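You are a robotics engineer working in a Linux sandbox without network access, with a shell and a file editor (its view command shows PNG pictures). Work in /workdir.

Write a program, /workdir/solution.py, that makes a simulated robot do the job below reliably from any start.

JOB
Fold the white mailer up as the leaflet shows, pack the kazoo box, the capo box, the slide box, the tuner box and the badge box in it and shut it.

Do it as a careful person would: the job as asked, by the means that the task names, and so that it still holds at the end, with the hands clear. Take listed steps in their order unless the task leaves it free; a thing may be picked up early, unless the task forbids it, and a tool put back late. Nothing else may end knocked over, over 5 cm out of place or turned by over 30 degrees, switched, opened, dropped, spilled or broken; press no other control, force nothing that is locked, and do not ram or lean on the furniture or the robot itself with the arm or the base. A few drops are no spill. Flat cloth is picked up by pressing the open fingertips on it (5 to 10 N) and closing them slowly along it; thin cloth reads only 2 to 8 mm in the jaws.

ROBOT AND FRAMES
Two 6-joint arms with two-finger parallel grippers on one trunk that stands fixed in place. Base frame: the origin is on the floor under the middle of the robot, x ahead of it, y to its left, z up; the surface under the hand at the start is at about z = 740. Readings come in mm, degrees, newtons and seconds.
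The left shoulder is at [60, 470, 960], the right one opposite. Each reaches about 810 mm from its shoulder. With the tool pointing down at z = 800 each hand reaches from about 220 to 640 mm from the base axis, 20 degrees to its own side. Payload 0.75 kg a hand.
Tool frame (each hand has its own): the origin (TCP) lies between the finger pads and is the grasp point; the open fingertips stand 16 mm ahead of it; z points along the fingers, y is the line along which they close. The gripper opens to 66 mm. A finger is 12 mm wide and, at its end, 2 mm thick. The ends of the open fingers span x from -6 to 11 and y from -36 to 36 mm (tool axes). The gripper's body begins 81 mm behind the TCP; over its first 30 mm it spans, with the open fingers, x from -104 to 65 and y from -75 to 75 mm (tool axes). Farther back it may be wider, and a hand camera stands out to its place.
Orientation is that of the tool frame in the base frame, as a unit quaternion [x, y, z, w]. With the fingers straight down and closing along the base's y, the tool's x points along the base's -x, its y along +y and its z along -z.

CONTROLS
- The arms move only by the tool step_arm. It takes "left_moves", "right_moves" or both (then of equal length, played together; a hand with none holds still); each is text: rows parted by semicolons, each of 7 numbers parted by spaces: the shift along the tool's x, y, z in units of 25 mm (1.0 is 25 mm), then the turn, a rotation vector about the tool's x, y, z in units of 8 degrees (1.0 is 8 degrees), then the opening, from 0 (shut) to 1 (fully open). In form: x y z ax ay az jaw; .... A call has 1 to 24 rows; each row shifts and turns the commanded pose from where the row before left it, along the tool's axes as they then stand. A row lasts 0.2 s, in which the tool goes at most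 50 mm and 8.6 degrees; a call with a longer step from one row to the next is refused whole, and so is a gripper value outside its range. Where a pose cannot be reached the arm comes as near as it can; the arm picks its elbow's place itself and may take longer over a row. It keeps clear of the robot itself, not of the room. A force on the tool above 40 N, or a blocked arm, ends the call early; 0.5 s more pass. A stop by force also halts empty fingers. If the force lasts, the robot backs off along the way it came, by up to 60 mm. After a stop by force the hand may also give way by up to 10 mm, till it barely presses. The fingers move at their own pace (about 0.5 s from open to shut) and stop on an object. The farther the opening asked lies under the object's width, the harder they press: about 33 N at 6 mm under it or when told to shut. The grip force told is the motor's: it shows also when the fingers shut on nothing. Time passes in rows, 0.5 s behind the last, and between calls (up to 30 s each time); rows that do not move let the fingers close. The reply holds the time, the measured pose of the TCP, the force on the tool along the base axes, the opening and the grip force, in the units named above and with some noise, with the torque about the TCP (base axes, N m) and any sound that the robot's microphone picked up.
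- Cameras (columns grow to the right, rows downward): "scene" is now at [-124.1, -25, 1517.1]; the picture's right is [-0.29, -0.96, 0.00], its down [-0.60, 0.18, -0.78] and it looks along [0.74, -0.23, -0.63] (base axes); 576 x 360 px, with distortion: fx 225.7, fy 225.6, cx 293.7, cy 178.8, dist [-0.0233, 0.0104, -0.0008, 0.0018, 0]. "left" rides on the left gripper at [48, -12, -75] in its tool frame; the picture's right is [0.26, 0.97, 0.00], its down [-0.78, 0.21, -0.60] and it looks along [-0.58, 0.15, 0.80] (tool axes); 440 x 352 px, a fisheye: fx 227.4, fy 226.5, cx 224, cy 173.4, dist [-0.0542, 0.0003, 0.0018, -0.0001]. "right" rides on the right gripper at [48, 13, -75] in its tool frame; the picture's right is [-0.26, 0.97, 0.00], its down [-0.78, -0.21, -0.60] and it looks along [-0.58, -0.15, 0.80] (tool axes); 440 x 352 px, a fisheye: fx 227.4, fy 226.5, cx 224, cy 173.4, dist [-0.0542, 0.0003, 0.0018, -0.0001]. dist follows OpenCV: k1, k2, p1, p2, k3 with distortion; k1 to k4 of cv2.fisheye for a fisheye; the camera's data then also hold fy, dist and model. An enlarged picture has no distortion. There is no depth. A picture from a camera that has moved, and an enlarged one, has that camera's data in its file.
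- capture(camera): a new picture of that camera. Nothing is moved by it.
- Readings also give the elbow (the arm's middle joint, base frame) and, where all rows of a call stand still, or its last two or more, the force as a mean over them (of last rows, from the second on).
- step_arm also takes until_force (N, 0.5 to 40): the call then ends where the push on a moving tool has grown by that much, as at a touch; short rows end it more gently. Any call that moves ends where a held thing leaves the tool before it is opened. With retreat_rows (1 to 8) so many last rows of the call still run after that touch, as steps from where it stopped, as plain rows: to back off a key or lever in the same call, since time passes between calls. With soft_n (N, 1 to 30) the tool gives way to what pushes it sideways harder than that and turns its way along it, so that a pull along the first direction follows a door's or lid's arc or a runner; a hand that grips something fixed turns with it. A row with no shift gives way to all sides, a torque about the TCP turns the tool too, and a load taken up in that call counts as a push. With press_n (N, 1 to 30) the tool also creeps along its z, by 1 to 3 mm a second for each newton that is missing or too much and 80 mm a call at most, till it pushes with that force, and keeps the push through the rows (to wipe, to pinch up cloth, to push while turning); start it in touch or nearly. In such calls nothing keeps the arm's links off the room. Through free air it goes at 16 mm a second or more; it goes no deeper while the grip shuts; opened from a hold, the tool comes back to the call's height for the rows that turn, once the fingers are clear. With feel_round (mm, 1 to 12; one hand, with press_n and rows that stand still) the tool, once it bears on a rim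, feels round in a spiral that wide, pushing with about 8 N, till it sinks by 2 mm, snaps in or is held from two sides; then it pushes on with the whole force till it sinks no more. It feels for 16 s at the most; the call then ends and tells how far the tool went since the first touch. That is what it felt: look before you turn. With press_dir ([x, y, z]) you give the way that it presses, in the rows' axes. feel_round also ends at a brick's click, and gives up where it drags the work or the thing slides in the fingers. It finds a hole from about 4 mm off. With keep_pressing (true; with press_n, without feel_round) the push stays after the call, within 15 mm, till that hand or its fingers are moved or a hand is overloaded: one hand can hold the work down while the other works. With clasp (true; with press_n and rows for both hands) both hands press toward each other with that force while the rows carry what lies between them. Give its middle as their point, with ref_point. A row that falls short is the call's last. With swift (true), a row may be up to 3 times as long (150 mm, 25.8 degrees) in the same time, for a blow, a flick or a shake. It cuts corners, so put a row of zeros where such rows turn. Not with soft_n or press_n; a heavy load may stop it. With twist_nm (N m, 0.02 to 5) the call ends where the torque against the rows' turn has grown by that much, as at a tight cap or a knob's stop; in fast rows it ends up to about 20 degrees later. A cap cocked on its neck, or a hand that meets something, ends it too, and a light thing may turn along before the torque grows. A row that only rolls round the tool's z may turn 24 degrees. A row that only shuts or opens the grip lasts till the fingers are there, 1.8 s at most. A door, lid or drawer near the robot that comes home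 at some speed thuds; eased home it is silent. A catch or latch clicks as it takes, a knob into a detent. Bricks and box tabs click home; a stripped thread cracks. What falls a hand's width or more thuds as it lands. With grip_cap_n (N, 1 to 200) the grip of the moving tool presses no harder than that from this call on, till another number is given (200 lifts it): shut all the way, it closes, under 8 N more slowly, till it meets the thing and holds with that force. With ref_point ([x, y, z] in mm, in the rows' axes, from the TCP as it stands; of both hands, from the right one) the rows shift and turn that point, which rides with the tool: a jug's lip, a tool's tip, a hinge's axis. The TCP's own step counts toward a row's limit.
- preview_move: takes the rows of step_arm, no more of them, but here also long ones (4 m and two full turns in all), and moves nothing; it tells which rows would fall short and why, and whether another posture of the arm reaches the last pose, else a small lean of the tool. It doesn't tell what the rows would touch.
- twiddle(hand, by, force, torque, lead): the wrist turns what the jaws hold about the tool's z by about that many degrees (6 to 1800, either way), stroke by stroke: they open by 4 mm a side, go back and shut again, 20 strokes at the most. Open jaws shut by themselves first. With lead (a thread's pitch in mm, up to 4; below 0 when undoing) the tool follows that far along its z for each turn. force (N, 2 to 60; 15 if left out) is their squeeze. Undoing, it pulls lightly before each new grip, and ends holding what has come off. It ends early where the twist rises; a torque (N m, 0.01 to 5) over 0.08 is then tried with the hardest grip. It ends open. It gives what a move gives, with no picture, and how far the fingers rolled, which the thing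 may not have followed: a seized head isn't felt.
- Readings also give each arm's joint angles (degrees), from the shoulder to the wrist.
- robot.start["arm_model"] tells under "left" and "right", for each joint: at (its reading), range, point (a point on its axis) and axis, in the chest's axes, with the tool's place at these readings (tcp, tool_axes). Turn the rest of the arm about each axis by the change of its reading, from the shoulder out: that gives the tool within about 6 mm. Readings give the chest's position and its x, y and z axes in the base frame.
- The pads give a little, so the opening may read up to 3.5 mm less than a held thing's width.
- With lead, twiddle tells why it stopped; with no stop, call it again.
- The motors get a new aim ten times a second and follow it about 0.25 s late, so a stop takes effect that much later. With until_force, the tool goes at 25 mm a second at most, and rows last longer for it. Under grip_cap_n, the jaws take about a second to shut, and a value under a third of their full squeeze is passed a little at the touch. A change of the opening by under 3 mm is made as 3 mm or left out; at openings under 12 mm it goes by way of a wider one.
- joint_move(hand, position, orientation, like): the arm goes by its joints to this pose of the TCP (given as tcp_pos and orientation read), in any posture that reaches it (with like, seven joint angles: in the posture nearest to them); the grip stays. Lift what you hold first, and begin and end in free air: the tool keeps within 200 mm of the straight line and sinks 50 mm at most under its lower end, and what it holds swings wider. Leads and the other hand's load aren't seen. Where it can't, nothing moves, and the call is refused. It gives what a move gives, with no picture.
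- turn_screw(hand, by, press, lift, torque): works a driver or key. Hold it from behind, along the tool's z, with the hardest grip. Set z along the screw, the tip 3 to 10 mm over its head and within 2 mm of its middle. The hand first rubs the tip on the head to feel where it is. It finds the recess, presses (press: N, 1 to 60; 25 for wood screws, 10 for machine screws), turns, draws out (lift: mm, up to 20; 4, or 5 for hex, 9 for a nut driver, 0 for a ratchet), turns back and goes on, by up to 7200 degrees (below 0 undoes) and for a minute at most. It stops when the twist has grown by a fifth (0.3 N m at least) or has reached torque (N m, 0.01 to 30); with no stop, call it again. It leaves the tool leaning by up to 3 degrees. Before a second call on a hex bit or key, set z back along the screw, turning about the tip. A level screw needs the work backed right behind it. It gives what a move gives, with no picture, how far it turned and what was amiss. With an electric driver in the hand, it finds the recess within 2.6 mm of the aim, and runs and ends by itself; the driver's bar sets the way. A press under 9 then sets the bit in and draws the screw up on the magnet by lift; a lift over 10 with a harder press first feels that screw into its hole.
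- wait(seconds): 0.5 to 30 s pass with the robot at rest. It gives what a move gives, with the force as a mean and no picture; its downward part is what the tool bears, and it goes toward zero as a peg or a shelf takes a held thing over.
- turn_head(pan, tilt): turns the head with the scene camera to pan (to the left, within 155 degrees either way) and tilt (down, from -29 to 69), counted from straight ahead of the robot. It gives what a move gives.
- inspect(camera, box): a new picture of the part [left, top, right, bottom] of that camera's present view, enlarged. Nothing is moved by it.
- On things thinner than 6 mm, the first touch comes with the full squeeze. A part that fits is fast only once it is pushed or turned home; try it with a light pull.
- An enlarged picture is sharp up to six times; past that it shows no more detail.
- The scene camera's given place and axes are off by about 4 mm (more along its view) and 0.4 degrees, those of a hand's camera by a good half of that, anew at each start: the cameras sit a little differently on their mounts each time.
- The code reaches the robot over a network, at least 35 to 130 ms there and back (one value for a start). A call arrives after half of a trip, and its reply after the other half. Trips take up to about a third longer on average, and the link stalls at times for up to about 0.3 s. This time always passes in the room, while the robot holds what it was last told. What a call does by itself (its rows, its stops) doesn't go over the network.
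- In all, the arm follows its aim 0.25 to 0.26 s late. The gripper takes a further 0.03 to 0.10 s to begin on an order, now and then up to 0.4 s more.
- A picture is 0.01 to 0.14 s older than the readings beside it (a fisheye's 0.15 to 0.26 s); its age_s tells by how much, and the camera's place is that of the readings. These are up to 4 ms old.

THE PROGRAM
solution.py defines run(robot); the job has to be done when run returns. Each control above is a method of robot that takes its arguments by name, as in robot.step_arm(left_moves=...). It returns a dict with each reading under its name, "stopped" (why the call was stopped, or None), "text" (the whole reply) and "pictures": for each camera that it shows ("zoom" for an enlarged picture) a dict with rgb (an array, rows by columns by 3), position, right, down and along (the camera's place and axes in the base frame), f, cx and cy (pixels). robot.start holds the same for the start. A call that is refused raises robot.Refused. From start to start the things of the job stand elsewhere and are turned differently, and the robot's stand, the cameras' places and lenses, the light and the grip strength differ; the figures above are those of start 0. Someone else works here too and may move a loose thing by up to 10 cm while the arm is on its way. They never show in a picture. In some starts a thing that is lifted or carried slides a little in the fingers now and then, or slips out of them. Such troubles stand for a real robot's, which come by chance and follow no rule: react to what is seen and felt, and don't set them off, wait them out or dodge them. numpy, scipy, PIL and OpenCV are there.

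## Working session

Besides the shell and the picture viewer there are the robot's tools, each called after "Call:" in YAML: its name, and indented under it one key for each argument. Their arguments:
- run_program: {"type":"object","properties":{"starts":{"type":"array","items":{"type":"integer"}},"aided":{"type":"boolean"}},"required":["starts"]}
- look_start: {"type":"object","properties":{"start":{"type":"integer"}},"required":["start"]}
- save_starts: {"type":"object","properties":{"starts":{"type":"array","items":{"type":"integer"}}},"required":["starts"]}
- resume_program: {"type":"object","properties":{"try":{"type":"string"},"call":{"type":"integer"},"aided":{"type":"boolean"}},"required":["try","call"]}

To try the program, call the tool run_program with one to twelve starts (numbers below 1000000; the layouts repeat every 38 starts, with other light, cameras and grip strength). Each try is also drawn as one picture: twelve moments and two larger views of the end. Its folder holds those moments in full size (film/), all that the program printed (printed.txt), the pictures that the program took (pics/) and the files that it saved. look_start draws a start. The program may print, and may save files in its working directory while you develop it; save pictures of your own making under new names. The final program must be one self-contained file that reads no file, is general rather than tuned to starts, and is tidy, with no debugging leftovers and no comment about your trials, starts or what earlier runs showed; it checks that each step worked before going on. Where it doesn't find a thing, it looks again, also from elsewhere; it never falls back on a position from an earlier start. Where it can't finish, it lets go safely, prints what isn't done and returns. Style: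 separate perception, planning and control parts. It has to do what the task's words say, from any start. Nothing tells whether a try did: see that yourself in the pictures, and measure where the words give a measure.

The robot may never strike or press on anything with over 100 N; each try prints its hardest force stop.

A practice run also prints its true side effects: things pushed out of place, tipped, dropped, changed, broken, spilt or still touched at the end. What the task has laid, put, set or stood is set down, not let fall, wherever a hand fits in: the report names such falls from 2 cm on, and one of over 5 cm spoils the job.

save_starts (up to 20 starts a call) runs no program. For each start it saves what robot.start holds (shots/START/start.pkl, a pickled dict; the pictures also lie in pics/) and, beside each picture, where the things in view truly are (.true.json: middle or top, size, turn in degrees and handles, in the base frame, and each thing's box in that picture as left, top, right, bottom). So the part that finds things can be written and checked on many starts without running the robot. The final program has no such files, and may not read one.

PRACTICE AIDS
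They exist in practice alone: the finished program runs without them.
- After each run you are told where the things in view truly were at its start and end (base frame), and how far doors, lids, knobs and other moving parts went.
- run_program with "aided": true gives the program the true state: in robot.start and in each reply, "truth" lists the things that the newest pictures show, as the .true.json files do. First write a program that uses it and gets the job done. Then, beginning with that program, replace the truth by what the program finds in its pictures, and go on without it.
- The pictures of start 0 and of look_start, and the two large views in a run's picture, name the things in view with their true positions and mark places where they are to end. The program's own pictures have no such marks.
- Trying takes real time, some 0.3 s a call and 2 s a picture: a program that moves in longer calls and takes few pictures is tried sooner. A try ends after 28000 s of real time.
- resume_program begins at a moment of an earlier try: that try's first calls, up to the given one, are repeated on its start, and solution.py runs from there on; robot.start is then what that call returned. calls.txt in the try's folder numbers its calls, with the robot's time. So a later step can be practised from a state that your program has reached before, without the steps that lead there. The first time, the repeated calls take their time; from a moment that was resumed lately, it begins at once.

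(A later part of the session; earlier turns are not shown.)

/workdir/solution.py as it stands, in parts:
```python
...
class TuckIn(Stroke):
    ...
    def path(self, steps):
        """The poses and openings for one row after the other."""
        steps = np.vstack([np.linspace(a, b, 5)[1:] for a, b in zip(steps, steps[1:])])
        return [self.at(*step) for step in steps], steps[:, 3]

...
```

View /workdir/view/a.png

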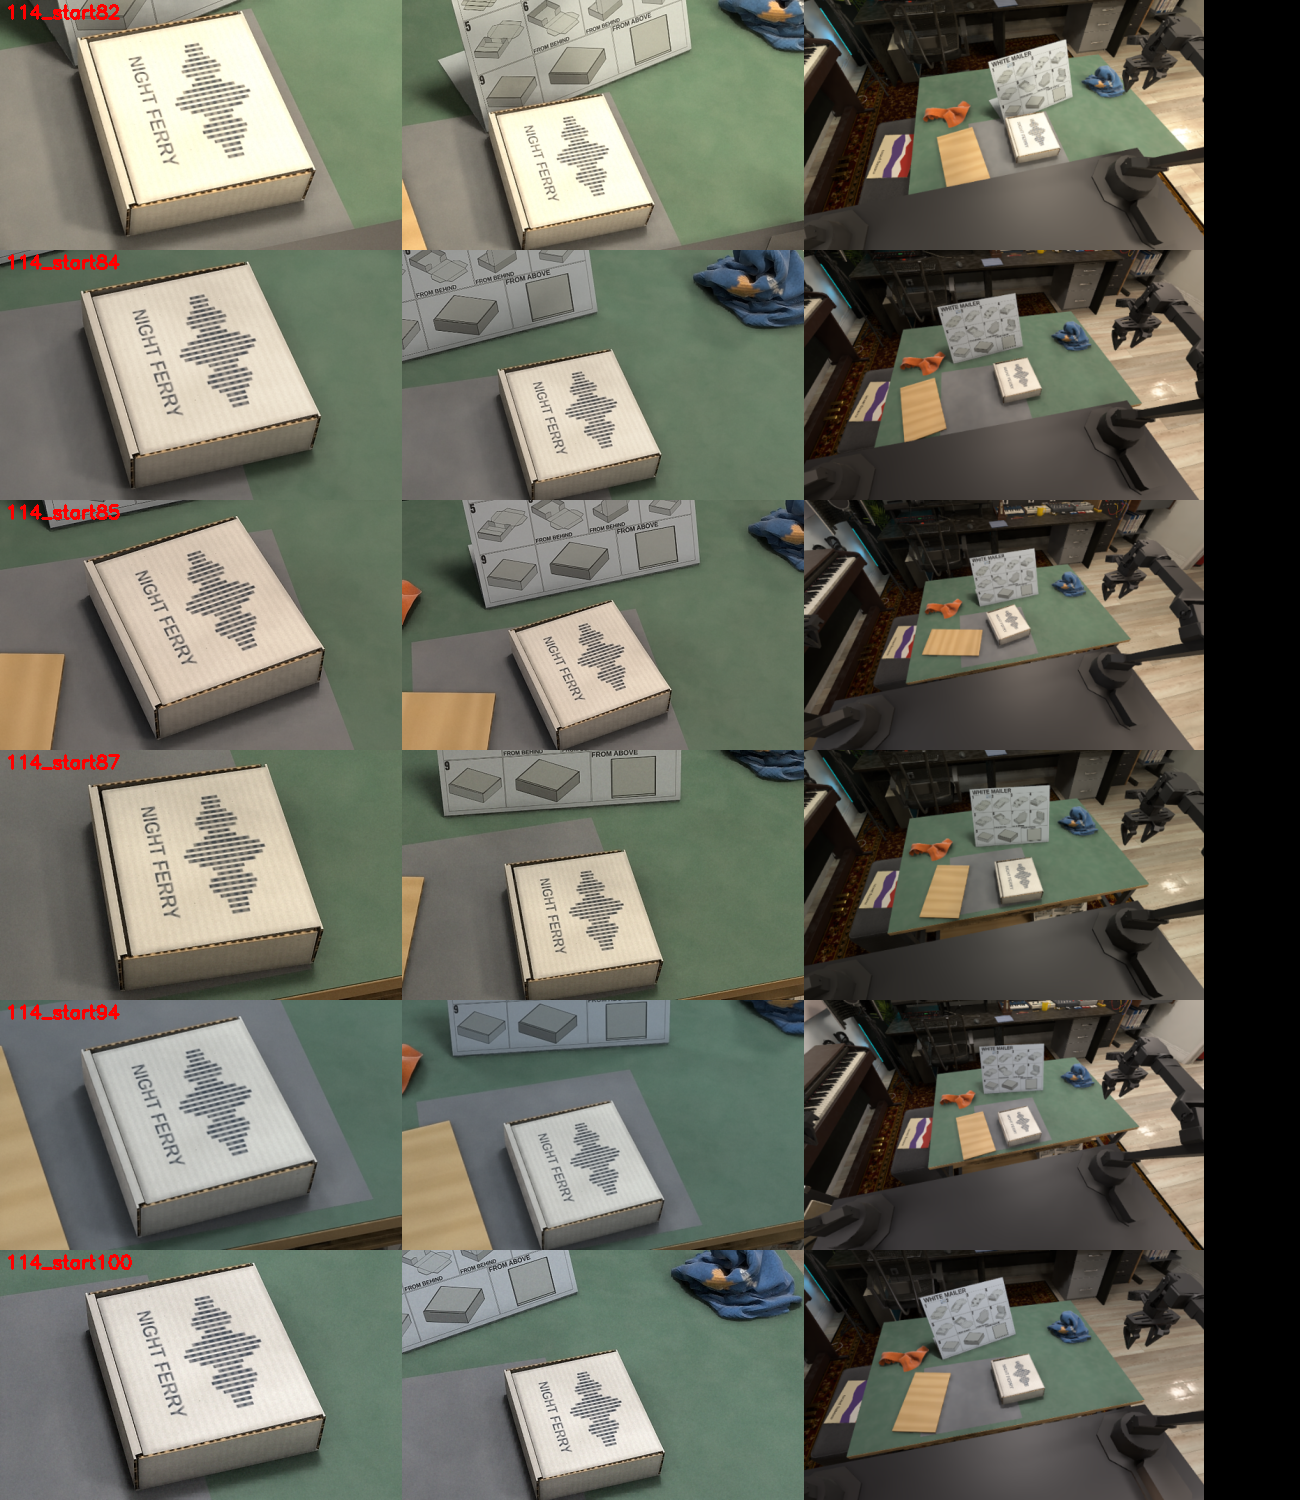

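Call:
run_program:
  starts: [83,86,88,89,90,91,92,93,95,96,98,135]

```text
start 83: the program ran to its end; ended at 1949 s after 1115 calls; force stops 1, the hardest at 40 N; side effects: none; picture: runs/126_start83/film.png
truly, at the start (base frame, mm): white mailer middle [377.0, -321.0, 741.0], turned 150.0 degrees; kazoo box middle [286.0, 54.0, 760.0], turned 101.0 degrees; white mailer inside top [376.0, -322.0, 743.0], turned 150.0 degrees; capo box middle [358.0, 64.0, 759.0], turned 94.0 degrees; slide box middle [430.0, 74.0, 761.0], turned 103.0 degrees; tuner box middle [513.0, 42.0, 760.0], turned 95.0 degrees; badge box middle [500.0, 129.0, 758.0], turned 102.0 degrees; order board middle [403.0, 70.0, 744.0], turned 98.0 degrees; white mailer front wall middle [436.0, -218.0, 741.0], turned to -0.0 degrees (shut 90.0, open 0.0); white mailer wall top middle [451.0, -192.0, 741.0], turned to -0.0 degrees (shut 90.0, open 0.0); white mailer inner wall middle [465.0, -167.0, 741.0], turned to -0.0 degrees (shut 90.0, open 0.0); white mailer right front ear middle [320.0, -153.0, 741.0], turned to -0.0 degrees (shut 90.0, open 0.0); white mailer right side middle [262.0, -254.0, 741.0], turned to 0.0 degrees (shut 90.0, open 0.0); white mailer left front ear middle [551.0, -285.0, 741.0], turned to -0.0 degrees (shut 90.0, open 0.0); white mailer left side middle [493.0, -387.0, 741.0], turned to 0.0 degrees (shut 90.0, open 0.0); white mailer back wall middle [318.0, -423.0, 741.0], turned to -0.0 degrees (shut 90.0, open 0.0)
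truly, at the end (base frame, mm): white mailer inside top [430.0, -192.0, 743.0], turned -175.0 degrees; badge box middle [430.0, -153.0, 752.0], turned 5.0 degrees; white mailer back wall middle [438.0, -281.0, 768.0], turned to 90.3 degrees (shut 90.0, open 0.0); white mailer right lid wing middle [329.0, -201.0, 772.0], turned to 92.9 degrees (shut 90.0, open 0.0)
truly, parts that move: white mailer front wall turns from 90 (shut) to 0 (open) degrees: -0 at the start, -0 to 90.7 on the way, 89.5 at the end; white mailer wall top turns from 90 (shut) to 0 (open) degrees: -0 at the start, -0.1 to 97.1 on the way, 81.7 at the end; white mailer inner wall turns from 90 (shut) to 0 (open) degrees: -0 at the start, -0 to 109.3 on the way, 97.4 at the end; white mailer right front ear turns from 90 (shut) to 0 (open) degrees: -0 at the start, -25.1 to 134.8 on the way, 89.6 at the end; white mailer right side turns from 90 (shut) to 0 (open) degrees: 0 at the start, 0 to 148.2 on the way, 89.4 at the end; white mailer left front ear turns from 90 (shut) to 0 (open) degrees: -0 at the start, -14.6 to 119.4 on the way, 89.6 at the end; white mailer left side turns from 90 (shut) to 0 (open) degrees: 0 at the start, 0 to 143.4 on the way, 89.4 at the end; white mailer back wall turns from 90 (shut) to 0 (open) degrees: -0 at the start, -0.5 to 90.5 on the way, 90.3 at the end
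Setback: the far wall stands at 1 degrees only.
The mailer is folded, packed and shut.

start 86: the program ran to its end; ended at 2030 s after 1174 calls; force stops 2, the hardest at 44 N; side effects: none; picture: runs/126_start86/film.png
truly, at the start (base frame, mm): white mailer middle [410.0, -231.0, 741.0], turned -160.0 degrees; kazoo box middle [421.0, 288.0, 760.0], turned -11.0 degrees; white mailer inside top [410.0, -233.0, 743.0], turned -160.0 degrees; capo box middle [402.0, 217.0, 759.0], turned -18.0 degrees; slide box middle [384.0, 147.0, 761.0], turned -9.0 degrees; tuner box middle [322.0, 83.0, 760.0], turned -17.0 degrees; badge box middle [408.0, 61.0, 758.0], turned -10.0 degrees; order board middle [391.0, 174.0, 744.0], turned -14.0 degrees; white mailer right front ear middle [244.0, -167.0, 741.0], turned to -0.0 degrees (shut 90.0, open 0.0); white mailer inner wall middle [348.0, -65.0, 741.0], turned to -0.0 degrees (shut 90.0, open 0.0); white mailer wall top middle [359.0, -92.0, 741.0], turned to -0.0 degrees (shut 90.0, open 0.0); white mailer front wall middle [369.0, -120.0, 741.0], turned to -0.0 degrees (shut 90.0, open 0.0); white mailer right side middle [285.0, -278.0, 741.0], turned to 0.0 degrees (shut 90.0, open 0.0); white mailer left front ear middle [494.0, -75.0, 741.0], turned to -0.0 degrees (shut 90.0, open 0.0); orange cloth middle [707.0, 194.0, 757.0], its own corners [[682.0, 291.0, 741.0], [716.0, 218.0, 741.0], [794.0, 106.0, 741.0], [621.0, 185.0, 741.0]], 29% lying open; white mailer left side middle [535.0, -185.0, 741.0], turned to 0.0 degrees (shut 90.0, open 0.0)
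truly, at the end (base frame, mm): white mailer middle [428.0, -153.0, 741.0], turned -178.0 degrees; white mailer inside top [428.0, -155.0, 743.0], turned -178.0 degrees; slide box middle [368.0, -200.0, 755.0], turned -87.0 degrees; tuner box middle [363.0, -123.0, 754.0], turned -87.0 degrees; badge box middle [431.0, -112.0, 752.0], turned 3.0 degrees; white mailer back wall middle [432.0, -245.0, 768.0], turned to 90.2 degrees (shut 90.0, open 0.0)
truly, parts that move: white mailer right front ear turns from 90 (shut) to 0 (open) degrees: -0 at the start, -31.7 to 137 on the way, 89.6 at the end; white mailer inner wall turns from 90 (shut) to 0 (open) degrees: -0 at the start, -0.1 to 109.2 on the way, 98 at the end; white mailer wall top turns from 90 (shut) to 0 (open) degrees: -0 at the start, -0.1 to 97.1 on the way, 81.2 at the end; white mailer front wall turns from 90 (shut) to 0 (open) degrees: -0 at the start, -0 to 90.7 on the way, 89.5 at the end; white mailer right side turns from 90 (shut) to 0 (open) degrees: 0 at the start, 0 to 150.2 on the way, 89.4 at the end; white mailer left front ear turns from 90 (shut) to 0 (open) degrees: -0 at the start, -26.7 to 133.9 on the way, 89.6 at the end; white mailer left side turns from 90 (shut) to 0 (open) degrees: 0 at the start, 0 to 146.6 on the way, 89.4 at the end; white mailer right back ear turns from 90 (shut) to 0 (open) degrees: 0 at the start, -31.9 to 135.4 on the way, 89.8 at the end
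Setback: the far wall stands at 1 degrees only.
Setback: the far wall stands at 2 degrees only.
Setback: the kazoo box has been moved.
Setback: the capo box is not held.
Setback: the capo box is not held.
The mailer is folded, packed and shut.

start 88: the program ran to its end; ended at 1707 s after 1002 calls; force stops 3, the hardest at 45 N; side effects: none; picture: runs/126_start88/film.png
truly, at the start (base frame, mm): white mailer middle [437.0, -326.0, 741.0], turned -160.0 degrees; kazoo box middle [353.0, 160.0, 760.0], turned 41.0 degrees; white mailer inside top [437.0, -327.0, 743.0], turned -160.0 degrees; capo box middle [397.0, 103.0, 759.0], turned 34.0 degrees; slide box middle [442.0, 45.0, 761.0], turned 43.0 degrees; tuner box middle [454.0, -43.0, 760.0], turned 35.0 degrees; badge box middle [524.0, 11.0, 758.0], turned 42.0 degrees; white mailer inner wall middle [378.0, -158.0, 741.0], turned to -0.0 degrees (shut 90.0, open 0.0); white mailer wall top middle [387.0, -186.0, 741.0], turned to -0.0 degrees (shut 90.0, open 0.0); white mailer front wall middle [397.0, -214.0, 741.0], turned to -0.0 degrees (shut 90.0, open 0.0); order board middle [425.0, 67.0, 744.0], turned 38.0 degrees; white mailer right front ear middle [272.0, -259.0, 741.0], turned to -0.0 degrees (shut 90.0, open 0.0); white mailer left front ear middle [523.0, -171.0, 741.0], turned to -0.0 degrees (shut 90.0, open 0.0); white mailer right side middle [311.0, -370.0, 741.0], turned to 0.0 degrees (shut 90.0, open 0.0); white mailer left side middle [562.0, -281.0, 741.0], turned to 0.0 degrees (shut 90.0, open 0.0); white mailer back wall middle [476.0, -437.0, 741.0], turned to -0.0 degrees (shut 90.0, open 0.0)
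truly, at the end (base frame, mm): white mailer middle [415.0, -207.0, 741.0], turned -178.0 degrees; kazoo box middle [479.0, -204.0, 754.0], turned -86.0 degrees; white mailer inside top [415.0, -209.0, 743.0], turned -178.0 degrees; capo box middle [422.0, -243.0, 753.0], turned 91.0 degrees; slide box middle [353.0, -249.0, 755.0], turned 92.0 degrees; tuner box middle [351.0, -175.0, 754.0], turned -178.0 degrees; badge box middle [422.0, -168.0, 752.0], turned 92.0 degrees; white mailer right back ear middle [341.0, -298.0, 768.0], turned to 89.6 degrees (shut 90.0, open 0.0); white mailer back wall middle [418.0, -299.0, 768.0], turned to 89.6 degrees (shut 90.0, open 0.0); white mailer left back ear middle [496.0, -293.0, 768.0], turned to 89.6 degrees (shut 90.0, open 0.0); white mailer right lid wing middle [313.0, -213.0, 770.0], turned to 89.2 degrees (shut 90.0, open 0.0); white mailer lid middle [416.0, -212.0, 791.0], turned to 92.5 degrees (shut 90.0, open 0.0); white mailer right side middle [309.0, -210.0, 768.0], turned to 89.5 degrees (shut 90.0, open 0.0)
truly, parts that move: white mailer inner wall turns from 90 (shut) to 0 (open) degrees: -0 at the start, -0 to 110.2 on the way, 98.4 at the end; white mailer wall top turns from 90 (shut) to 0 (open) degrees: -0 at the start, -0.1 to 97.2 on the way, 80.7 at the end; white mailer front wall turns from 90 (shut) to 0 (open) degrees: -0 at the start, -0 to 90.7 on the way, 89.5 at the end; white mailer right front ear turns from 90 (shut) to 0 (open) degrees: -0 at the start, -29 to 134.8 on the way, 89.6 at the end; white mailer left front ear turns from 90 (shut) to 0 (open) degrees: -0 at the start, -30.2 to 136.7 on the way, 89.6 at the end; white mailer right side turns from 90 (shut) to 0 (open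) degrees: 0 at the start, 0 to 149.5 on the way, 89.5 at the end; white mailer left side turns from 90 (shut) to 0 (open) degrees: 0 at the start, 0 to 148.5 on the way, 89.5 at the end; white mailer back wall turns from 90 (shut) to 0 (open) degrees: -0 at the start, -0.8 to 90.5 on the way, 89.6 at the end
The mailer is folded, packed and shut.

start 89: the program ran to its end; ended at 1966 s after 1122 calls; force stops 3, the hardest at 43 N; side effects: none; picture: runs/126_start89/film.png
truly, at the start (base frame, mm): white mailer middle [401.0, -260.0, 741.0], turned -154.0 degrees; kazoo box middle [549.0, 64.0, 760.0], turned -87.0 degrees; white mailer inside top [402.0, -262.0, 743.0], turned -154.0 degrees; capo box middle [476.0, 64.0, 759.0], turned -94.0 degrees; slide box middle [403.0, 65.0, 761.0], turned -85.0 degrees; tuner box middle [326.0, 109.0, 760.0], turned -93.0 degrees; badge box middle [325.0, 21.0, 758.0], turned -86.0 degrees; order board middle [431.0, 64.0, 744.0], turned -90.0 degrees; white mailer front wall middle [349.0, -154.0, 741.0], turned to -0.0 degrees (shut 90.0, open 0.0); white mailer left side middle [520.0, -202.0, 741.0], turned to 0.0 degrees (shut 90.0, open 0.0); white mailer wall top middle [335.0, -128.0, 741.0], turned to -0.0 degrees (shut 90.0, open 0.0); white mailer back wall middle [453.0, -367.0, 741.0], turned to -0.0 degrees (shut 90.0, open 0.0); white mailer right side middle [281.0, -319.0, 741.0], turned to 0.0 degrees (shut 90.0, open 0.0); white mailer left front ear middle [468.0, -96.0, 741.0], turned to -0.0 degrees (shut 90.0, open 0.0); white mailer inner wall middle [322.0, -101.0, 741.0], turned to -0.0 degrees (shut 90.0, open 0.0); white mailer left back ear middle [572.0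, -307.0, 741.0], turned to 0.0 degrees (shut 90.0, open 0.0)
truly, at the end (base frame, mm): white mailer middle [471.0, -143.0, 741.0], turned -171.0 degrees; kazoo box middle [535.0, -142.0, 754.0], turned 98.0 degrees; capo box middle [480.0, -176.0, 753.0], turned -81.0 degrees; slide box middle [416.0, -192.0, 755.0], turned -81.0 degrees; tuner box middle [402.0, -121.0, 754.0], turned 9.0 degrees; badge box middle [467.0, -105.0, 752.0], turned -171.0 degrees
truly, parts that move: white mailer front wall turns from 90 (shut) to 0 (open) degrees: -0 at the start, -0 to 90.7 on the way, 89.5 at the end; white mailer left side turns from 90 (shut) to 0 (open) degrees: 0 at the start, 0 to 143.2 on the way, 89.4 at the end; white mailer wall top turns from 90 (shut) to 0 (open) degrees: -0 at the start, -0 to 97.3 on the way, 80.3 at the end; white mailer back wall turns from 90 (shut) to 0 (open) degrees: -0 at the start, -0.7 to 90.5 on the way, 90.3 at the end; white mailer right side turns from 90 (shut) to 0 (open) degrees: 0 at the start, 0 to 148.6 on the way, 89.4 at the end; white mailer left front ear turns from 90 (shut) to 0 (open) degrees: -0 at the start, -15.5 to 119 on the way, 89.6 at the end; white mailer inner wall turns from 90 (shut) to 0 (open) degrees: -0 at the start, -0.1 to 109.8 on the way, 98.8 at the end; white mailer left back ear turns from 90 (shut) to 0 (open) degrees: 0 at the start, -15.7 to 117.9 on the way, 89.8 at the end
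Setback: the capo box has been moved.
The mailer is folded, packed and shut.

start 90: the program ran to its end; ended at 2034 s after 1177 calls; force stops 2, the hardest at 40 N; side effects: none; picture: runs/126_start90/film.png
truly, at the start (base frame, mm): white mailer middle [384.0, -205.0, 741.0], turned 161.0 degrees; kazoo box middle [289.0, 188.0, 760.0], turned 89.0 degrees; white mailer inside top [384.0, -206.0, 743.0], turned 161.0 degrees; capo box middle [361.0, 183.0, 759.0], turned 82.0 degrees; slide box middle [434.0, 178.0, 761.0], turned 91.0 degrees; tuner box middle [508.0, 129.0, 760.0], turned 83.0 degrees; badge box middle [514.0, 217.0, 758.0], turned 90.0 degrees; white mailer front wall middle [423.0, -93.0, 741.0], turned to -0.0 degrees (shut 90.0, open 0.0); white mailer wall top middle [432.0, -64.0, 741.0], turned to -0.0 degrees (shut 90.0, open 0.0); white mailer inner wall middle [442.0, -37.0, 741.0], turned to -0.0 degrees (shut 90.0, open 0.0); white mailer right side middle [258.0, -161.0, 741.0], turned to 0.0 degrees (shut 90.0, open 0.0); white mailer right front ear middle [297.0, -50.0, 741.0], turned to -0.0 degrees (shut 90.0, open 0.0); white mailer left side middle [510.0, -248.0, 741.0], turned to 0.0 degrees (shut 90.0, open 0.0); white mailer left front ear middle [548.0, -137.0, 741.0], turned to -0.0 degrees (shut 90.0, open 0.0); white mailer back wall middle [346.0, -316.0, 741.0], turned to -0.0 degrees (shut 90.0, open 0.0); white mailer right back ear middle [220.0, -272.0, 741.0], turned to 0.0 degrees (shut 90.0, open 0.0)
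truly, at the end (base frame, mm): white mailer inside top [432.0, -170.0, 743.0], turned -171.0 degrees; badge box middle [430.0, -126.0, 752.0], turned -82.0 degrees; white mailer back wall middle [445.0, -259.0, 768.0], turned to 90.2 degrees (shut 90.0, open 0.0)
truly, parts that move: white mailer front wall turns from 90 (shut) to 0 (open) degrees: -0 at the start, -0 to 90.6 on the way, 89.6 at the end; white mailer wall top turns from 90 (shut) to 0 (open) degrees: -0 at the start, -0.1 to 97.7 on the way, 80.1 at the end; white mailer inner wall turns from 90 (shut) to 0 (open) degrees: -0 at the start, -0.1 to 109.3 on the way, 99.1 at the end; white mailer right side turns from 90 (shut) to 0 (open) degrees: 0 at the start, 0 to 143.3 on the way, 89.5 at the end; white mailer right front ear turns from 90 (shut) to 0 (open) degrees: -0 at the start, -21.4 to 128.3 on the way, 89.6 at the end; white mailer left side turns from 90 (shut) to 0 (open) degrees: 0 at the start, 0 to 137.6 on the way, 89.5 at the end; white mailer left front ear turns from 90 (shut) to 0 (open) degrees: -0 at the start, -6.1 to 112.5 on the way, 89.6 at the end; white mailer back wall turns from 90 (shut) to 0 (open) degrees: -0 at the start, -0.7 to 90.5 on the way, 90.2 at the end
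Setback: the near wing stands at -1 degrees only.
Setback: the near wing stands at -1 degrees only.
Setback: the slide box is not held.
Setback: the tuner box is not held.
The mailer is folded, packed and shut.

start 91: the program ran to its end; ended at 2001 s after 1104 calls; force stops 2, the hardest at 44 N; side effects: none; picture: runs/126_start91/film.png
truly, at the start (base frame, mm): white mailer middle [386.0, -307.0, 741.0], turned 169.0 degrees; kazoo box middle [559.0, 119.0, 760.0], turned -81.0 degrees; white mailer inside top [385.0, -308.0, 743.0], turned 169.0 degrees; capo box middle [487.0, 112.0, 759.0], turned -88.0 degrees; slide box middle [414.0, 105.0, 761.0], turned -79.0 degrees; tuner box middle [333.0, 141.0, 760.0], turned -87.0 degrees; badge box middle [342.0, 54.0, 758.0], turned -80.0 degrees; order board middle [442.0, 108.0, 744.0], turned -84.0 degrees; white mailer front wall middle [408.0, -191.0, 741.0], turned to -0.0 degrees (shut 90.0, open 0.0); white mailer wall top middle [414.0, -161.0, 741.0], turned to -0.0 degrees (shut 90.0, open 0.0); white mailer inner wall middle [419.0, -133.0, 741.0], turned to -0.0 degrees (shut 90.0, open 0.0); white mailer right front ear middle [277.0, -166.0, 741.0], turned to -0.0 degrees (shut 90.0, open 0.0); white mailer right side middle [255.0, -282.0, 741.0], turned to -0.0 degrees (shut 90.0, open 0.0); white mailer left front ear middle [538.0, -217.0, 741.0], turned to -0.0 degrees (shut 90.0, open 0.0); white mailer left side middle [516.0, -332.0, 741.0], turned to 0.0 degrees (shut 90.0, open 0.0); white mailer back wall middle [363.0, -423.0, 741.0], turned to -0.0 degrees (shut 90.0, open 0.0)
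truly, at the end (base frame, mm): white mailer middle [445.0, -194.0, 741.0], turned -177.0 degrees; slide box middle [386.0, -237.0, 755.0], turned -87.0 degrees; tuner box middle [384.0, -164.0, 754.0], turned 4.0 degrees; badge box middle [446.0, -159.0, 752.0], turned 92.0 degrees; white mailer back wall middle [450.0, -286.0, 768.0], turned to 89.1 degrees (shut 90.0, open 0.0); white mailer right lid wing middle [344.0, -203.0, 772.0], turned to 93.2 degrees (shut 90.0, open 0.0)
truly, parts that move: white mailer front wall turns from 90 (shut) to 0 (open) degrees: -0 at the start, -0 to 91.4 on the way, 89.5 at the end; white mailer wall top turns from 90 (shut) to 0 (open) degrees: -0 at the start, -0.1 to 97.6 on the way, 80.2 at the end; white mailer inner wall turns from 90 (shut) to 0 (open) degrees: -0 at the start, -0.1 to 109.5 on the way, 98.9 at the end; white mailer right front ear turns from 90 (shut) to 0 (open) degrees: -0 at the start, -25.9 to 121.1 on the way, 89.6 at the end; white mailer right side turns from 90 (shut) to 0 (open) degrees: -0 at the start, -0 to 147.2 on the way, 89.4 at the end; white mailer left front ear turns from 90 (shut) to 0 (open) degrees: -0 at the start, -26.4 to 134.7 on the way, 89.6 at the end; white mailer left side turns from 90 (shut) to 0 (open) degrees: 0 at the start, 0 to 146.5 on the way, 89.4 at the end; white mailer back wall turns from 90 (shut) to 0 (open) degrees: -0 at the start, -1 to 90.5 on the way, 89.1 at the end
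Setback: the far wing stands at 4 degrees only.
Setback: the near wing stands at -0 degrees only.
Setback: the flap stands at -1 degrees only.
The mailer is folded, packed and shut.

start 92: the program ran to its end; ended at 2090 s after 1216 calls; force stops 0; side effects: none; picture: runs/126_start92/film.png
truly, at the start (base frame, mm): white mailer middle [435.0, -309.0, 741.0], turned 170.0 degrees; kazoo box middle [506.0, 289.0, 760.0], turned -5.0 degrees; white mailer inside top [435.0, -310.0, 743.0], turned 170.0 degrees; capo box middle [497.0, 217.0, 759.0], turned -12.0 degrees; slide box middle [487.0, 144.0, 761.0], turned -3.0 degrees; tuner box middle [434.0, 74.0, 760.0], turned -11.0 degrees; badge box middle [521.0, 62.0, 758.0], turned -4.0 degrees; white mailer right front ear middle [324.0, -170.0, 741.0], turned to -0.0 degrees (shut 90.0, open 0.0); white mailer wall top middle [460.0, -162.0, 741.0], turned to -0.0 degrees (shut 90.0, open 0.0); white mailer inner wall middle [465.0, -134.0, 741.0], turned to -0.0 degrees (shut 90.0, open 0.0); white mailer front wall middle [455.0, -192.0, 741.0], turned to -0.0 degrees (shut 90.0, open 0.0); order board middle [491.0, 172.0, 744.0], turned -8.0 degrees; white mailer right side middle [304.0, -286.0, 741.0], turned to -0.0 degrees (shut 90.0, open 0.0); white mailer left front ear middle [586.0, -215.0, 741.0], turned to -0.0 degrees (shut 90.0, open 0.0); white mailer right back ear middle [284.0, -402.0, 741.0], turned to 0.0 degrees (shut 90.0, open 0.0); white mailer back wall middle [415.0, -425.0, 741.0], turned to -0.0 degrees (shut 90.0, open 0.0)
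truly, at the end (base frame, mm): white mailer middle [442.0, -174.0, 741.0], turned -175.0 degrees; kazoo box middle [507.0, -172.0, 754.0], turned 95.0 degrees; white mailer inside top [442.0, -176.0, 743.0], turned -175.0 degrees; capo box middle [450.0, -206.0, 753.0], turned -85.0 degrees; badge box middle [443.0, -138.0, 752.0], turned -175.0 degrees; white mailer right back ear middle [372.0, -268.0, 768.0], turned to 89.8 degrees (shut 90.0, open 0.0); white mailer back wall middle [449.0, -265.0, 768.0], turned to 90.2 degrees (shut 90.0, open 0.0)
truly, parts that move: white mailer right front ear turns from 90 (shut) to 0 (open) degrees: -0 at the start, -27.2 to 136.8 on the way, 89.6 at the end; white mailer wall top turns from 90 (shut) to 0 (open) degrees: -0 at the start, -0.1 to 96.9 on the way, 81.1 at the end; white mailer inner wall turns from 90 (shut) to 0 (open) degrees: -0 at the start, -0 to 109.3 on the way, 98 at the end; white mailer front wall turns from 90 (shut) to 0 (open) degrees: -0 at the start, -0 to 90.6 on the way, 89.5 at the end; white mailer right side turns from 90 (shut) to 0 (open) degrees: -0 at the start, -0 to 148.9 on the way, 89.4 at the end; white mailer left front ear turns from 90 (shut) to 0 (open) degrees: -0 at the start, -10.8 to 119.8 on the way, 89.6 at the end; white mailer right back ear turns from 90 (shut) to 0 (open) degrees: 0 at the start, -27.3 to 136.6 on the way, 89.8 at the end; white mailer back wall turns from 90 (shut) to 0 (open) degrees: -0 at the start, -0.5 to 90.5 on the way, 90.2 at the end
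Setback: the far wing stands at 0 degrees only.
Setback: the near wing stands at 1 degrees only.
Setback: the near wing stands at 2 degrees only.
Setback: the slide box is not held.
Setback: the slide box has been moved.
Setback: the fingers did not get down beside the tuner box.
The mailer is folded, packed and shut.

start 93: the program ran to its end; ended at 1804 s after 1019 calls; force stops 3, the hardest at 41 N; side effects: none; picture: runs/126_start93/film.png
truly, at the start (base frame, mm): white mailer middle [433.0, -227.0, 741.0], turned 177.0 degrees; kazoo box middle [451.0, 56.0, 760.0], turned -161.0 degrees; white mailer inside top [433.0, -229.0, 743.0], turned 177.0 degrees; capo box middle [430.0, 126.0, 759.0], turned -168.0 degrees; slide box middle [409.0, 196.0, 761.0], turned -159.0 degrees; tuner box middle [430.0, 282.0, 760.0], turned -167.0 degrees; badge box middle [345.0, 257.0, 758.0], turned -160.0 degrees; order board middle [417.0, 169.0, 744.0], turned -164.0 degrees; white mailer right front ear middle [306.0, -102.0, 741.0], turned to -0.0 degrees (shut 90.0, open 0.0); white mailer right side middle [300.0, -220.0, 741.0], turned to 0.0 degrees (shut 90.0, open 0.0); white mailer front wall middle [439.0, -109.0, 741.0], turned to -0.0 degrees (shut 90.0, open 0.0); white mailer wall top middle [441.0, -79.0, 741.0], turned to -0.0 degrees (shut 90.0, open 0.0); white mailer inner wall middle [442.0, -50.0, 741.0], turned to -0.0 degrees (shut 90.0, open 0.0); white mailer right back ear middle [294.0, -337.0, 741.0], turned to 0.0 degrees (shut 90.0, open 0.0); white mailer back wall middle [426.0, -345.0, 741.0], turned to -0.0 degrees (shut 90.0, open 0.0); white mailer left front ear middle [572.0, -117.0, 741.0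], turned to -0.0 degrees (shut 90.0, open 0.0)
truly, at the end (base frame, mm): white mailer inside top [445.0, -182.0, 743.0], turned -177.0 degrees; badge box middle [448.0, -140.0, 752.0], turned 3.0 degrees; white mailer back wall middle [450.0, -271.0, 768.0], turned to 90.3 degrees (shut 90.0, open 0.0)
truly, parts that move: white mailer right front ear turns from 90 (shut) to 0 (open) degrees: -0 at the start, -27.8 to 129.9 on the way, 89.6 at the end; white mailer right side turns from 90 (shut) to 0 (open) degrees: 0 at the start, 0 to 148.5 on the way, 89.5 at the end; white mailer front wall turns from 90 (shut) to 0 (open) degrees: -0 at the start, -0 to 90.7 on the way, 89.5 at the end; white mailer wall top turns from 90 (shut) to 0 (open) degrees: -0 at the start, -0.1 to 97.3 on the way, 80.2 at the end; white mailer inner wall turns from 90 (shut) to 0 (open) degrees: -0 at the start, -0.1 to 109.4 on the way, 99 at the end; white mailer right back ear turns from 90 (shut) to 0 (open) degrees: 0 at the start, -27.9 to 126.3 on the way, 89.8 at the end; white mailer back wall turns from 90 (shut) to 0 (open) degrees: -0 at the start, -0.8 to 90.5 on the way, 90.3 at the end; white mailer left front ear turns from 90 (shut) to 0 (open) degrees: -0 at the start, -17.8 to 125.3 on the way, 89.6 at the end
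The mailer is folded, packed and shut.

start 95: the program ran to its end; ended at 1728 s after 1006 calls; force stops 1, the hardest at 42 N; side effects: none; picture: runs/126_start95/film.png
truly, at the start (base frame, mm): white mailer middle [424.0, -354.0, 741.0], turned 161.0 degrees; kazoo box middle [557.0, 14.0, 760.0], turned -84.0 degrees; white mailer inside top [423.0, -356.0, 743.0], turned 161.0 degrees; capo box middle [484.0, 9.0, 759.0], turned -91.0 degrees; slide box middle [411.0, 5.0, 761.0], turned -82.0 degrees; tuner box middle [331.0, 44.0, 760.0], turned -90.0 degrees; badge box middle [337.0, -44.0, 758.0], turned -83.0 degrees; order board middle [439.0, 7.0, 744.0], turned -87.0 degrees; white mailer back wall middle [386.0, -466.0, 741.0], turned to -0.0 degrees (shut 90.0, open 0.0); white mailer left side middle [550.0, -396.0, 741.0], turned to 0.0 degrees (shut 90.0, open 0.0); white mailer left back ear middle [512.0, -508.0, 741.0], turned to 0.0 degrees (shut 90.0, open 0.0); white mailer right side middle [297.0, -312.0, 741.0], turned to 0.0 degrees (shut 90.0, open 0.0); white mailer right back ear middle [260.0, -423.0, 741.0], turned to 0.0 degrees (shut 90.0, open 0.0); white mailer right front ear middle [335.0, -200.0, 741.0], turned to -0.0 degrees (shut 90.0, open 0.0); white mailer front wall middle [461.0, -242.0, 741.0], turned to -0.0 degrees (shut 90.0, open 0.0); white mailer lid middle [350.0, -573.0, 741.0], turned to 0.0 degrees (shut 90.0, open 0.0)
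truly, at the end (base frame, mm): white mailer middle [405.0, -194.0, 741.0], turned 174.0 degrees; kazoo box middle [469.0, -206.0, 754.0], turned 86.0 degrees; white mailer inside top [405.0, -196.0, 743.0], turned 174.0 degrees; capo box middle [406.0, -227.0, 753.0], turned -95.0 degrees; slide box middle [340.0, -225.0, 755.0], turned 84.0 degrees; tuner box middle [349.0, -154.0, 754.0], turned -6.0 degrees; badge box middle [413.0, -153.0, 752.0], turned 84.0 degrees; white mailer right back ear middle [319.0, -274.0, 768.0], turned to 89.5 degrees (shut 90.0, open 0.0); white mailer back wall middle [396.0, -286.0, 768.0], turned to 87.7 degrees (shut 90.0, open 0.0); white mailer left back ear middle [473.0, -290.0, 768.0], turned to 89.5 degrees (shut 90.0, open 0.0); white mailer lid middle [404.0, -201.0, 792.0], turned to 93.9 degrees (shut 90.0, open 0.0)
truly, parts that move: white mailer back wall turns from 90 (shut) to 0 (open) degrees: -0 at the start, -0.7 to 90.5 on the way, 87.7 at the end; white mailer left side turns from 90 (shut) to 0 (open) degrees: 0 at the start, 0 to 145.8 on the way, 89.6 at the end; white mailer left back ear turns from 90 (shut) to 0 (open) degrees: 0 at the start, -21.3 to 130 on the way, 89.5 at the end; white mailer right side turns from 90 (shut) to 0 (open) degrees: 0 at the start, 0 to 147.5 on the way, 89.6 at the end; white mailer right back ear turns from 90 (shut) to 0 (open) degrees: 0 at the start, -23.2 to 126.6 on the way, 89.5 at the end; white mailer right front ear turns from 90 (shut) to 0 (open) degrees: -0 at the start, -23 to 128.5 on the way, 89.6 at the end; white mailer front wall turns from 90 (shut) to 0 (open) degrees: -0 at the start, -0 to 90.7 on the way, 89.5 at the end; white mailer lid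 turns from 90 (shut) to 0 (open) degrees: 0 at the start, -1.1 to 93.9 on the way, 93.9 at the end
Setback: the far wall stands at 1 degrees only.
Setback: the near wing stands at -0 degrees only.
The mailer is folded, packed and shut.

start 96: the program ran to its end; ended at 1952 s after 1067 calls; force stops 1, the hardest at 45 N; side effects: none; picture: runs/126_start96/film.png
truly, at the start (base frame, mm): white mailer middle [409.0, -177.0, 741.0], turned -168.0 degrees; kazoo box middle [555.0, 221.0, 760.0], turned -89.0 degrees; white mailer inside top [409.0, -179.0, 743.0], turned -168.0 degrees; capo box middle [482.0, 223.0, 759.0], turned -96.0 degrees; slide box middle [409.0, 225.0, 761.0], turned -87.0 degrees; tuner box middle [334.0, 271.0, 760.0], turned -95.0 degrees; badge box middle [331.0, 184.0, 758.0], turned -88.0 degrees; white mailer front wall middle [384.0, -61.0, 741.0], turned to -0.0 degrees (shut 90.0, open 0.0); white mailer wall top middle [378.0, -32.0, 741.0], turned to -0.0 degrees (shut 90.0, open 0.0); white mailer inner wall middle [372.0, -3.0, 741.0], turned to -0.0 degrees (shut 90.0, open 0.0); order board middle [437.0, 224.0, 744.0], turned -92.0 degrees; white mailer right front ear middle [254.0, -90.0, 741.0], turned to -0.0 degrees (shut 90.0, open 0.0); white mailer right side middle [278.0, -205.0, 741.0], turned to 0.0 degrees (shut 90.0, open 0.0); white mailer left front ear middle [514.0, -34.0, 741.0], turned to -0.0 degrees (shut 90.0, open 0.0); white mailer left side middle [539.0, -149.0, 741.0], turned to 0.0 degrees (shut 90.0, open 0.0); white mailer back wall middle [433.0, -293.0, 741.0], turned to -0.0 degrees (shut 90.0, open 0.0)
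truly, at the end (base frame, mm): badge box middle [459.0, -81.0, 752.0], turned -171.0 degrees
truly, parts that move: white mailer front wall turns from 90 (shut) to 0 (open) degrees: -0 at the start, -0 to 90.7 on the way, 89.5 at the end; white mailer wall top turns from 90 (shut) to 0 (open) degrees: -0 at the start, -0.1 to 96.8 on the way, 80.3 at the end; white mailer inner wall turns from 90 (shut) to 0 (open) degrees: -0 at the start, -0 to 109.1 on the way, 98.8 at the end; white mailer right front ear turns from 90 (shut) to 0 (open) degrees: -0 at the start, -22.4 to 129.5 on the way, 89.6 at the end; white mailer right side turns from 90 (shut) to 0 (open) degrees: 0 at the start, 0 to 146.9 on the way, 89.5 at the end; white mailer left front ear turns from 90 (shut) to 0 (open) degrees: -0 at the start, -16.6 to 118 on the way, 89.6 at the end; white mailer left side turns from 90 (shut) to 0 (open) degrees: 0 at the start, 0 to 143.6 on the way, 89.5 at the end; white mailer back wall turns from 90 (shut) to 0 (open) degrees: -0 at the start, -1 to 90.5 on the way, 90.2 at the end
Setback: the tuner box has been moved.
The mailer is folded, packed and shut.

start 98: the program ran to its end; ended at 1873 s after 1077 calls; force stops 3, the hardest at 40 N; side effects: none; picture: runs/126_start98/film.png
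truly, at the start (base frame, mm): white mailer middle [406.0, -166.0, 741.0], turned 179.0 degrees; kazoo box middle [381.0, 344.0, 760.0], turned 26.0 degrees; white mailer inside top [406.0, -168.0, 743.0], turned 179.0 degrees; capo box middle [409.0, 277.0, 759.0], turned 19.0 degrees; slide box middle [437.0, 209.0, 761.0], turned 28.0 degrees; tuner box middle [426.0, 121.0, 760.0], turned 20.0 degrees; badge box middle [508.0, 155.0, 758.0], turned 27.0 degrees; white mailer right side middle [273.0, -164.0, 741.0], turned to 0.0 degrees (shut 90.0, open 0.0); white mailer right front ear middle [275.0, -47.0, 741.0], turned to -0.0 degrees (shut 90.0, open 0.0); white mailer front wall middle [408.0, -48.0, 741.0], turned to -0.0 degrees (shut 90.0, open 0.0); white mailer wall top middle [408.0, -18.0, 741.0], turned to -0.0 degrees (shut 90.0, open 0.0); white mailer inner wall middle [408.0, 12.0, 741.0], turned to -0.0 degrees (shut 90.0, open 0.0); white mailer right back ear middle [272.0, -282.0, 741.0], turned to 0.0 degrees (shut 90.0, open 0.0); white mailer back wall middle [405.0, -284.0, 741.0], turned to -0.0 degrees (shut 90.0, open 0.0); white mailer left side middle [540.0, -168.0, 741.0], turned to 0.0 degrees (shut 90.0, open 0.0); white mailer left front ear middle [541.0, -50.0, 741.0], turned to -0.0 degrees (shut 90.0, open 0.0)
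truly, at the end (base frame, mm): badge box middle [444.0, -145.0, 752.0], turned -86.0 degrees; white mailer back wall middle [450.0, -274.0, 768.0], turned to 90.3 degrees (shut 90.0, open 0.0)
truly, parts that move: white mailer right side turns from 90 (shut) to 0 (open) degrees: 0 at the start, 0 to 143.5 on the way, 89.5 at the end; white mailer right front ear turns from 90 (shut) to 0 (open) degrees: -0 at the start, -19.7 to 128.6 on the way, 89.6 at the end; white mailer front wall turns from 90 (shut) to 0 (open) degrees: -0 at the start, -0 to 90.6 on the way, 89.5 at the end; white mailer wall top turns from 90 (shut) to 0 (open) degrees: -0 at the start, -0.1 to 97.4 on the way, 80.6 at the end; white mailer inner wall turns from 90 (shut) to 0 (open) degrees: -0 at the start, -0 to 109.7 on the way, 98.6 at the end; white mailer right back ear turns from 90 (shut) to 0 (open) degrees: 0 at the start, -19.9 to 129.2 on the way, 89.8 at the end; white mailer back wall turns from 90 (shut) to 0 (open) degrees: -0 at the start, -1.1 to 90.5 on the way, 90.3 at the end; white mailer left side turns from 90 (shut) to 0 (open) degrees: 0 at the start, 0 to 145 on the way, 89.5 at the end
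Setback: stopped in row 1 (right hand): the force on the tool passed its limit at 40 N (the reading.
The mailer is folded, packed and shut.

start 135: the program ran to its end; ended at 1801 s after 1047 calls; force stops 1, the hardest at 42 N; side effects: none; picture: runs/126_start135/film.png
truly, at the start (base frame, mm): white mailer middle [374.0, -350.0, 741.0], turned 154.0 degrees; kazoo box middle [401.0, 201.0, 760.0], turned 9.0 degrees; white mailer inside top [373.0, -352.0, 743.0], turned 154.0 degrees; capo box middle [408.0, 129.0, 759.0], turned 2.0 degrees; slide box middle [415.0, 56.0, 761.0], turned 11.0 degrees; tuner box middle [379.0, -25.0, 760.0], turned 3.0 degrees; badge box middle [467.0, -16.0, 758.0], turned 10.0 degrees; order board middle [412.0, 84.0, 744.0], turned 6.0 degrees; white mailer right front ear middle [305.0, -186.0, 741.0], turned to -0.0 degrees (shut 90.0, open 0.0); white mailer wall top middle [438.0, -217.0, 741.0], turned to -0.0 degrees (shut 90.0, open 0.0); white mailer inner wall middle [451.0, -190.0, 741.0], turned to -0.0 degrees (shut 90.0, open 0.0); white mailer front wall middle [425.0, -244.0, 741.0], turned to -0.0 degrees (shut 90.0, open 0.0); white mailer right side middle [254.0, -292.0, 741.0], turned to 0.0 degrees (shut 90.0, open 0.0); orange cloth middle [607.0, 144.0, 757.0], its own corners [[582.0, 241.0, 741.0], [616.0, 168.0, 741.0], [694.0, 56.0, 741.0], [521.0, 135.0, 741.0]], 29% lying open; white mailer right back ear middle [203.0, -398.0, 741.0], turned to 0.0 degrees (shut 90.0, open 0.0); white mailer left front ear middle [545.0, -302.0, 741.0], turned to -0.0 degrees (shut 90.0, open 0.0)
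truly, at the end (base frame, mm): white mailer middle [398.0, -206.0, 741.0], turned 175.0 degrees; white mailer inside top [398.0, -208.0, 743.0], turned 175.0 degrees; capo box middle [401.0, -239.0, 753.0], turned -95.0 degrees; slide box middle [335.0, -238.0, 755.0], turned -95.0 degrees; tuner box middle [342.0, -167.0, 754.0], turned 175.0 degrees; badge box middle [409.0, -169.0, 752.0], turned 85.0 degrees; white mailer back wall middle [390.0, -297.0, 768.0], turned to 90.1 degrees (shut 90.0, open 0.0); white mailer lid middle [398.0, -211.0, 793.0], turned to 91.2 degrees (shut 90.0, open 0.0); white mailer right lid wing middle [298.0, -199.0, 772.0], turned to 94.0 degrees (shut 90.0, open 0.0)
truly, parts that move: white mailer right front ear turns from 90 (shut) to 0 (open) degrees: -0 at the start, -32.6 to 143.1 on the way, 89.6 at the end; white mailer wall top turns from 90 (shut) to 0 (open) degrees: -0 at the start, -0.1 to 97.2 on the way, 81.3 at the end; white mailer inner wall turns from 90 (shut) to 0 (open) degrees: -0 at the start, -0 to 109.4 on the way, 97.8 at the end; white mailer front wall turns from 90 (shut) to 0 (open) degrees: -0 at the start, -0 to 90.7 on the way, 89.5 at the end; white mailer right side turns from 90 (shut) to 0 (open) degrees: 0 at the start, 0 to 150.7 on the way, 89.3 at the end; white mailer right back ear turns from 90 (shut) to 0 (open) degrees: 0 at the start, -32.8 to 142.3 on the way, 89.7 at the end; white mailer left front ear turns from 90 (shut) to 0 (open) degrees: -0 at the start, -18.4 to 125.6 on the way, 89.6 at the end; white mailer back wall turns from 90 (shut) to 0 (open) degrees: -0 at the start, -0.5 to 90.5 on the way, 90.1 at the end
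Setback: the far wall stands at 83 degrees only.
The mailer is folded, packed and shut.
```

```bash
cd /workdir; cp solution.py dev/solution_final_b.py; cat > tools/last2.py <<'E'
import sys, glob, os, cv2, numpy as np
ims=[]
for d in sorted(glob.glob(f'/workdir/runs/{sys.argv[1]}_*'), key=lambda d:int(d.split('start')[-1])):
    z=sorted(glob.glob(d+'/pics/*_zoom.png'), key=lambda p:int(os.path.basename(p).split('_')[0]))
    i=cv2.resize(cv2.imread(z[-2]),(400,250),interpolation=cv2.INTER_AREA)
    cv2.putText(i,os.path.basename(d),(5,18),0,.6,(0,0,255),2); ims.append(i)
while len(ims)%3: ims.append(ims[0]*0)
cv2.imwrite('/workdir/view/a.png',np.vstack([np.hstack(ims[k:k+3]) for k in range(0,len(ims),3)]))
E
python3 tools/last2.py 126; ls runs/126_start95
```

```text
calls.txt
film
film.png
pics
printed.txt
solution.py
```

View /workdir/view/a.png

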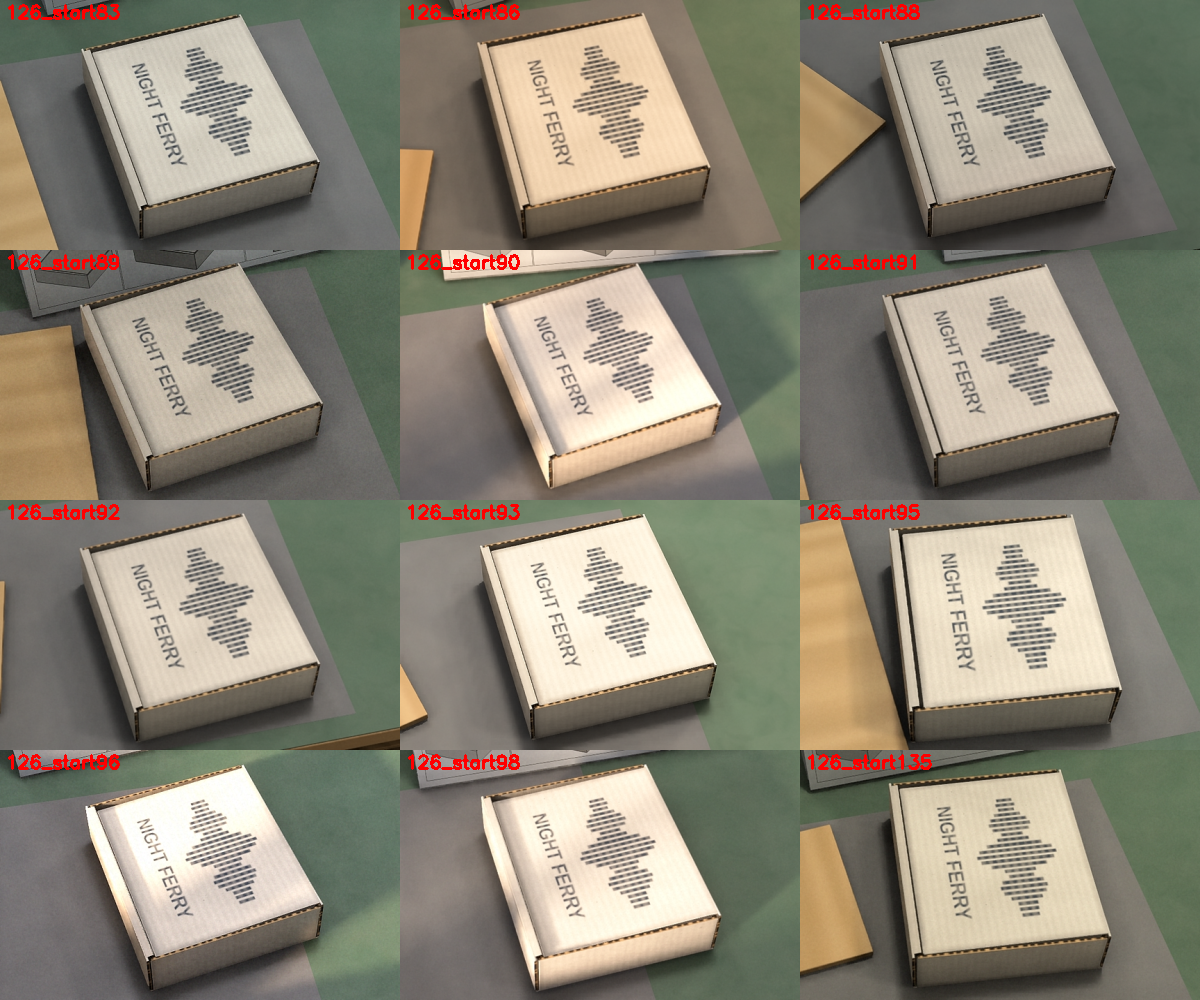

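```bash
cd /workdir; cat > tools/tray.py <<'E'
import sys, glob, os, cv2, numpy as np
ims=[]
for d in sorted(glob.glob(f'/workdir/runs/{sys.argv[1]}_*'), key=lambda d:int(d.split('start')[-1])):
    z=sorted(glob.glob(d+'/pics/*_zoom.png'), key=lambda p:int(os.path.basename(p).split('_')[0]))
    num=lambda p:int(os.path.basename(p).split('_')[0])
    hand=max(num(p) for p in glob.glob(d+'/pics/*_left.png')+glob.glob(d+'/pics/*_right.png'))
    after=[p for p in z if num(p)>hand]
    i=cv2.resize(cv2.imread(after[2] if len(after)>2 else after[0]),(400,250),interpolation=cv2.INTER_AREA)
    cv2.putText(i,os.path.basename(d),(5,18),0,.6,(0,0,255),2); ims.append(i)
while len(ims)%3: ims.append(ims[0]*0)
cv2.imwrite('/workdir/view/a.png',np.vstack([np.hstack(ims[k:k+3]) for k in range(0,len(ims),3)]))
E
python3 tools/tray.py 126
```

```text
(no output)
```

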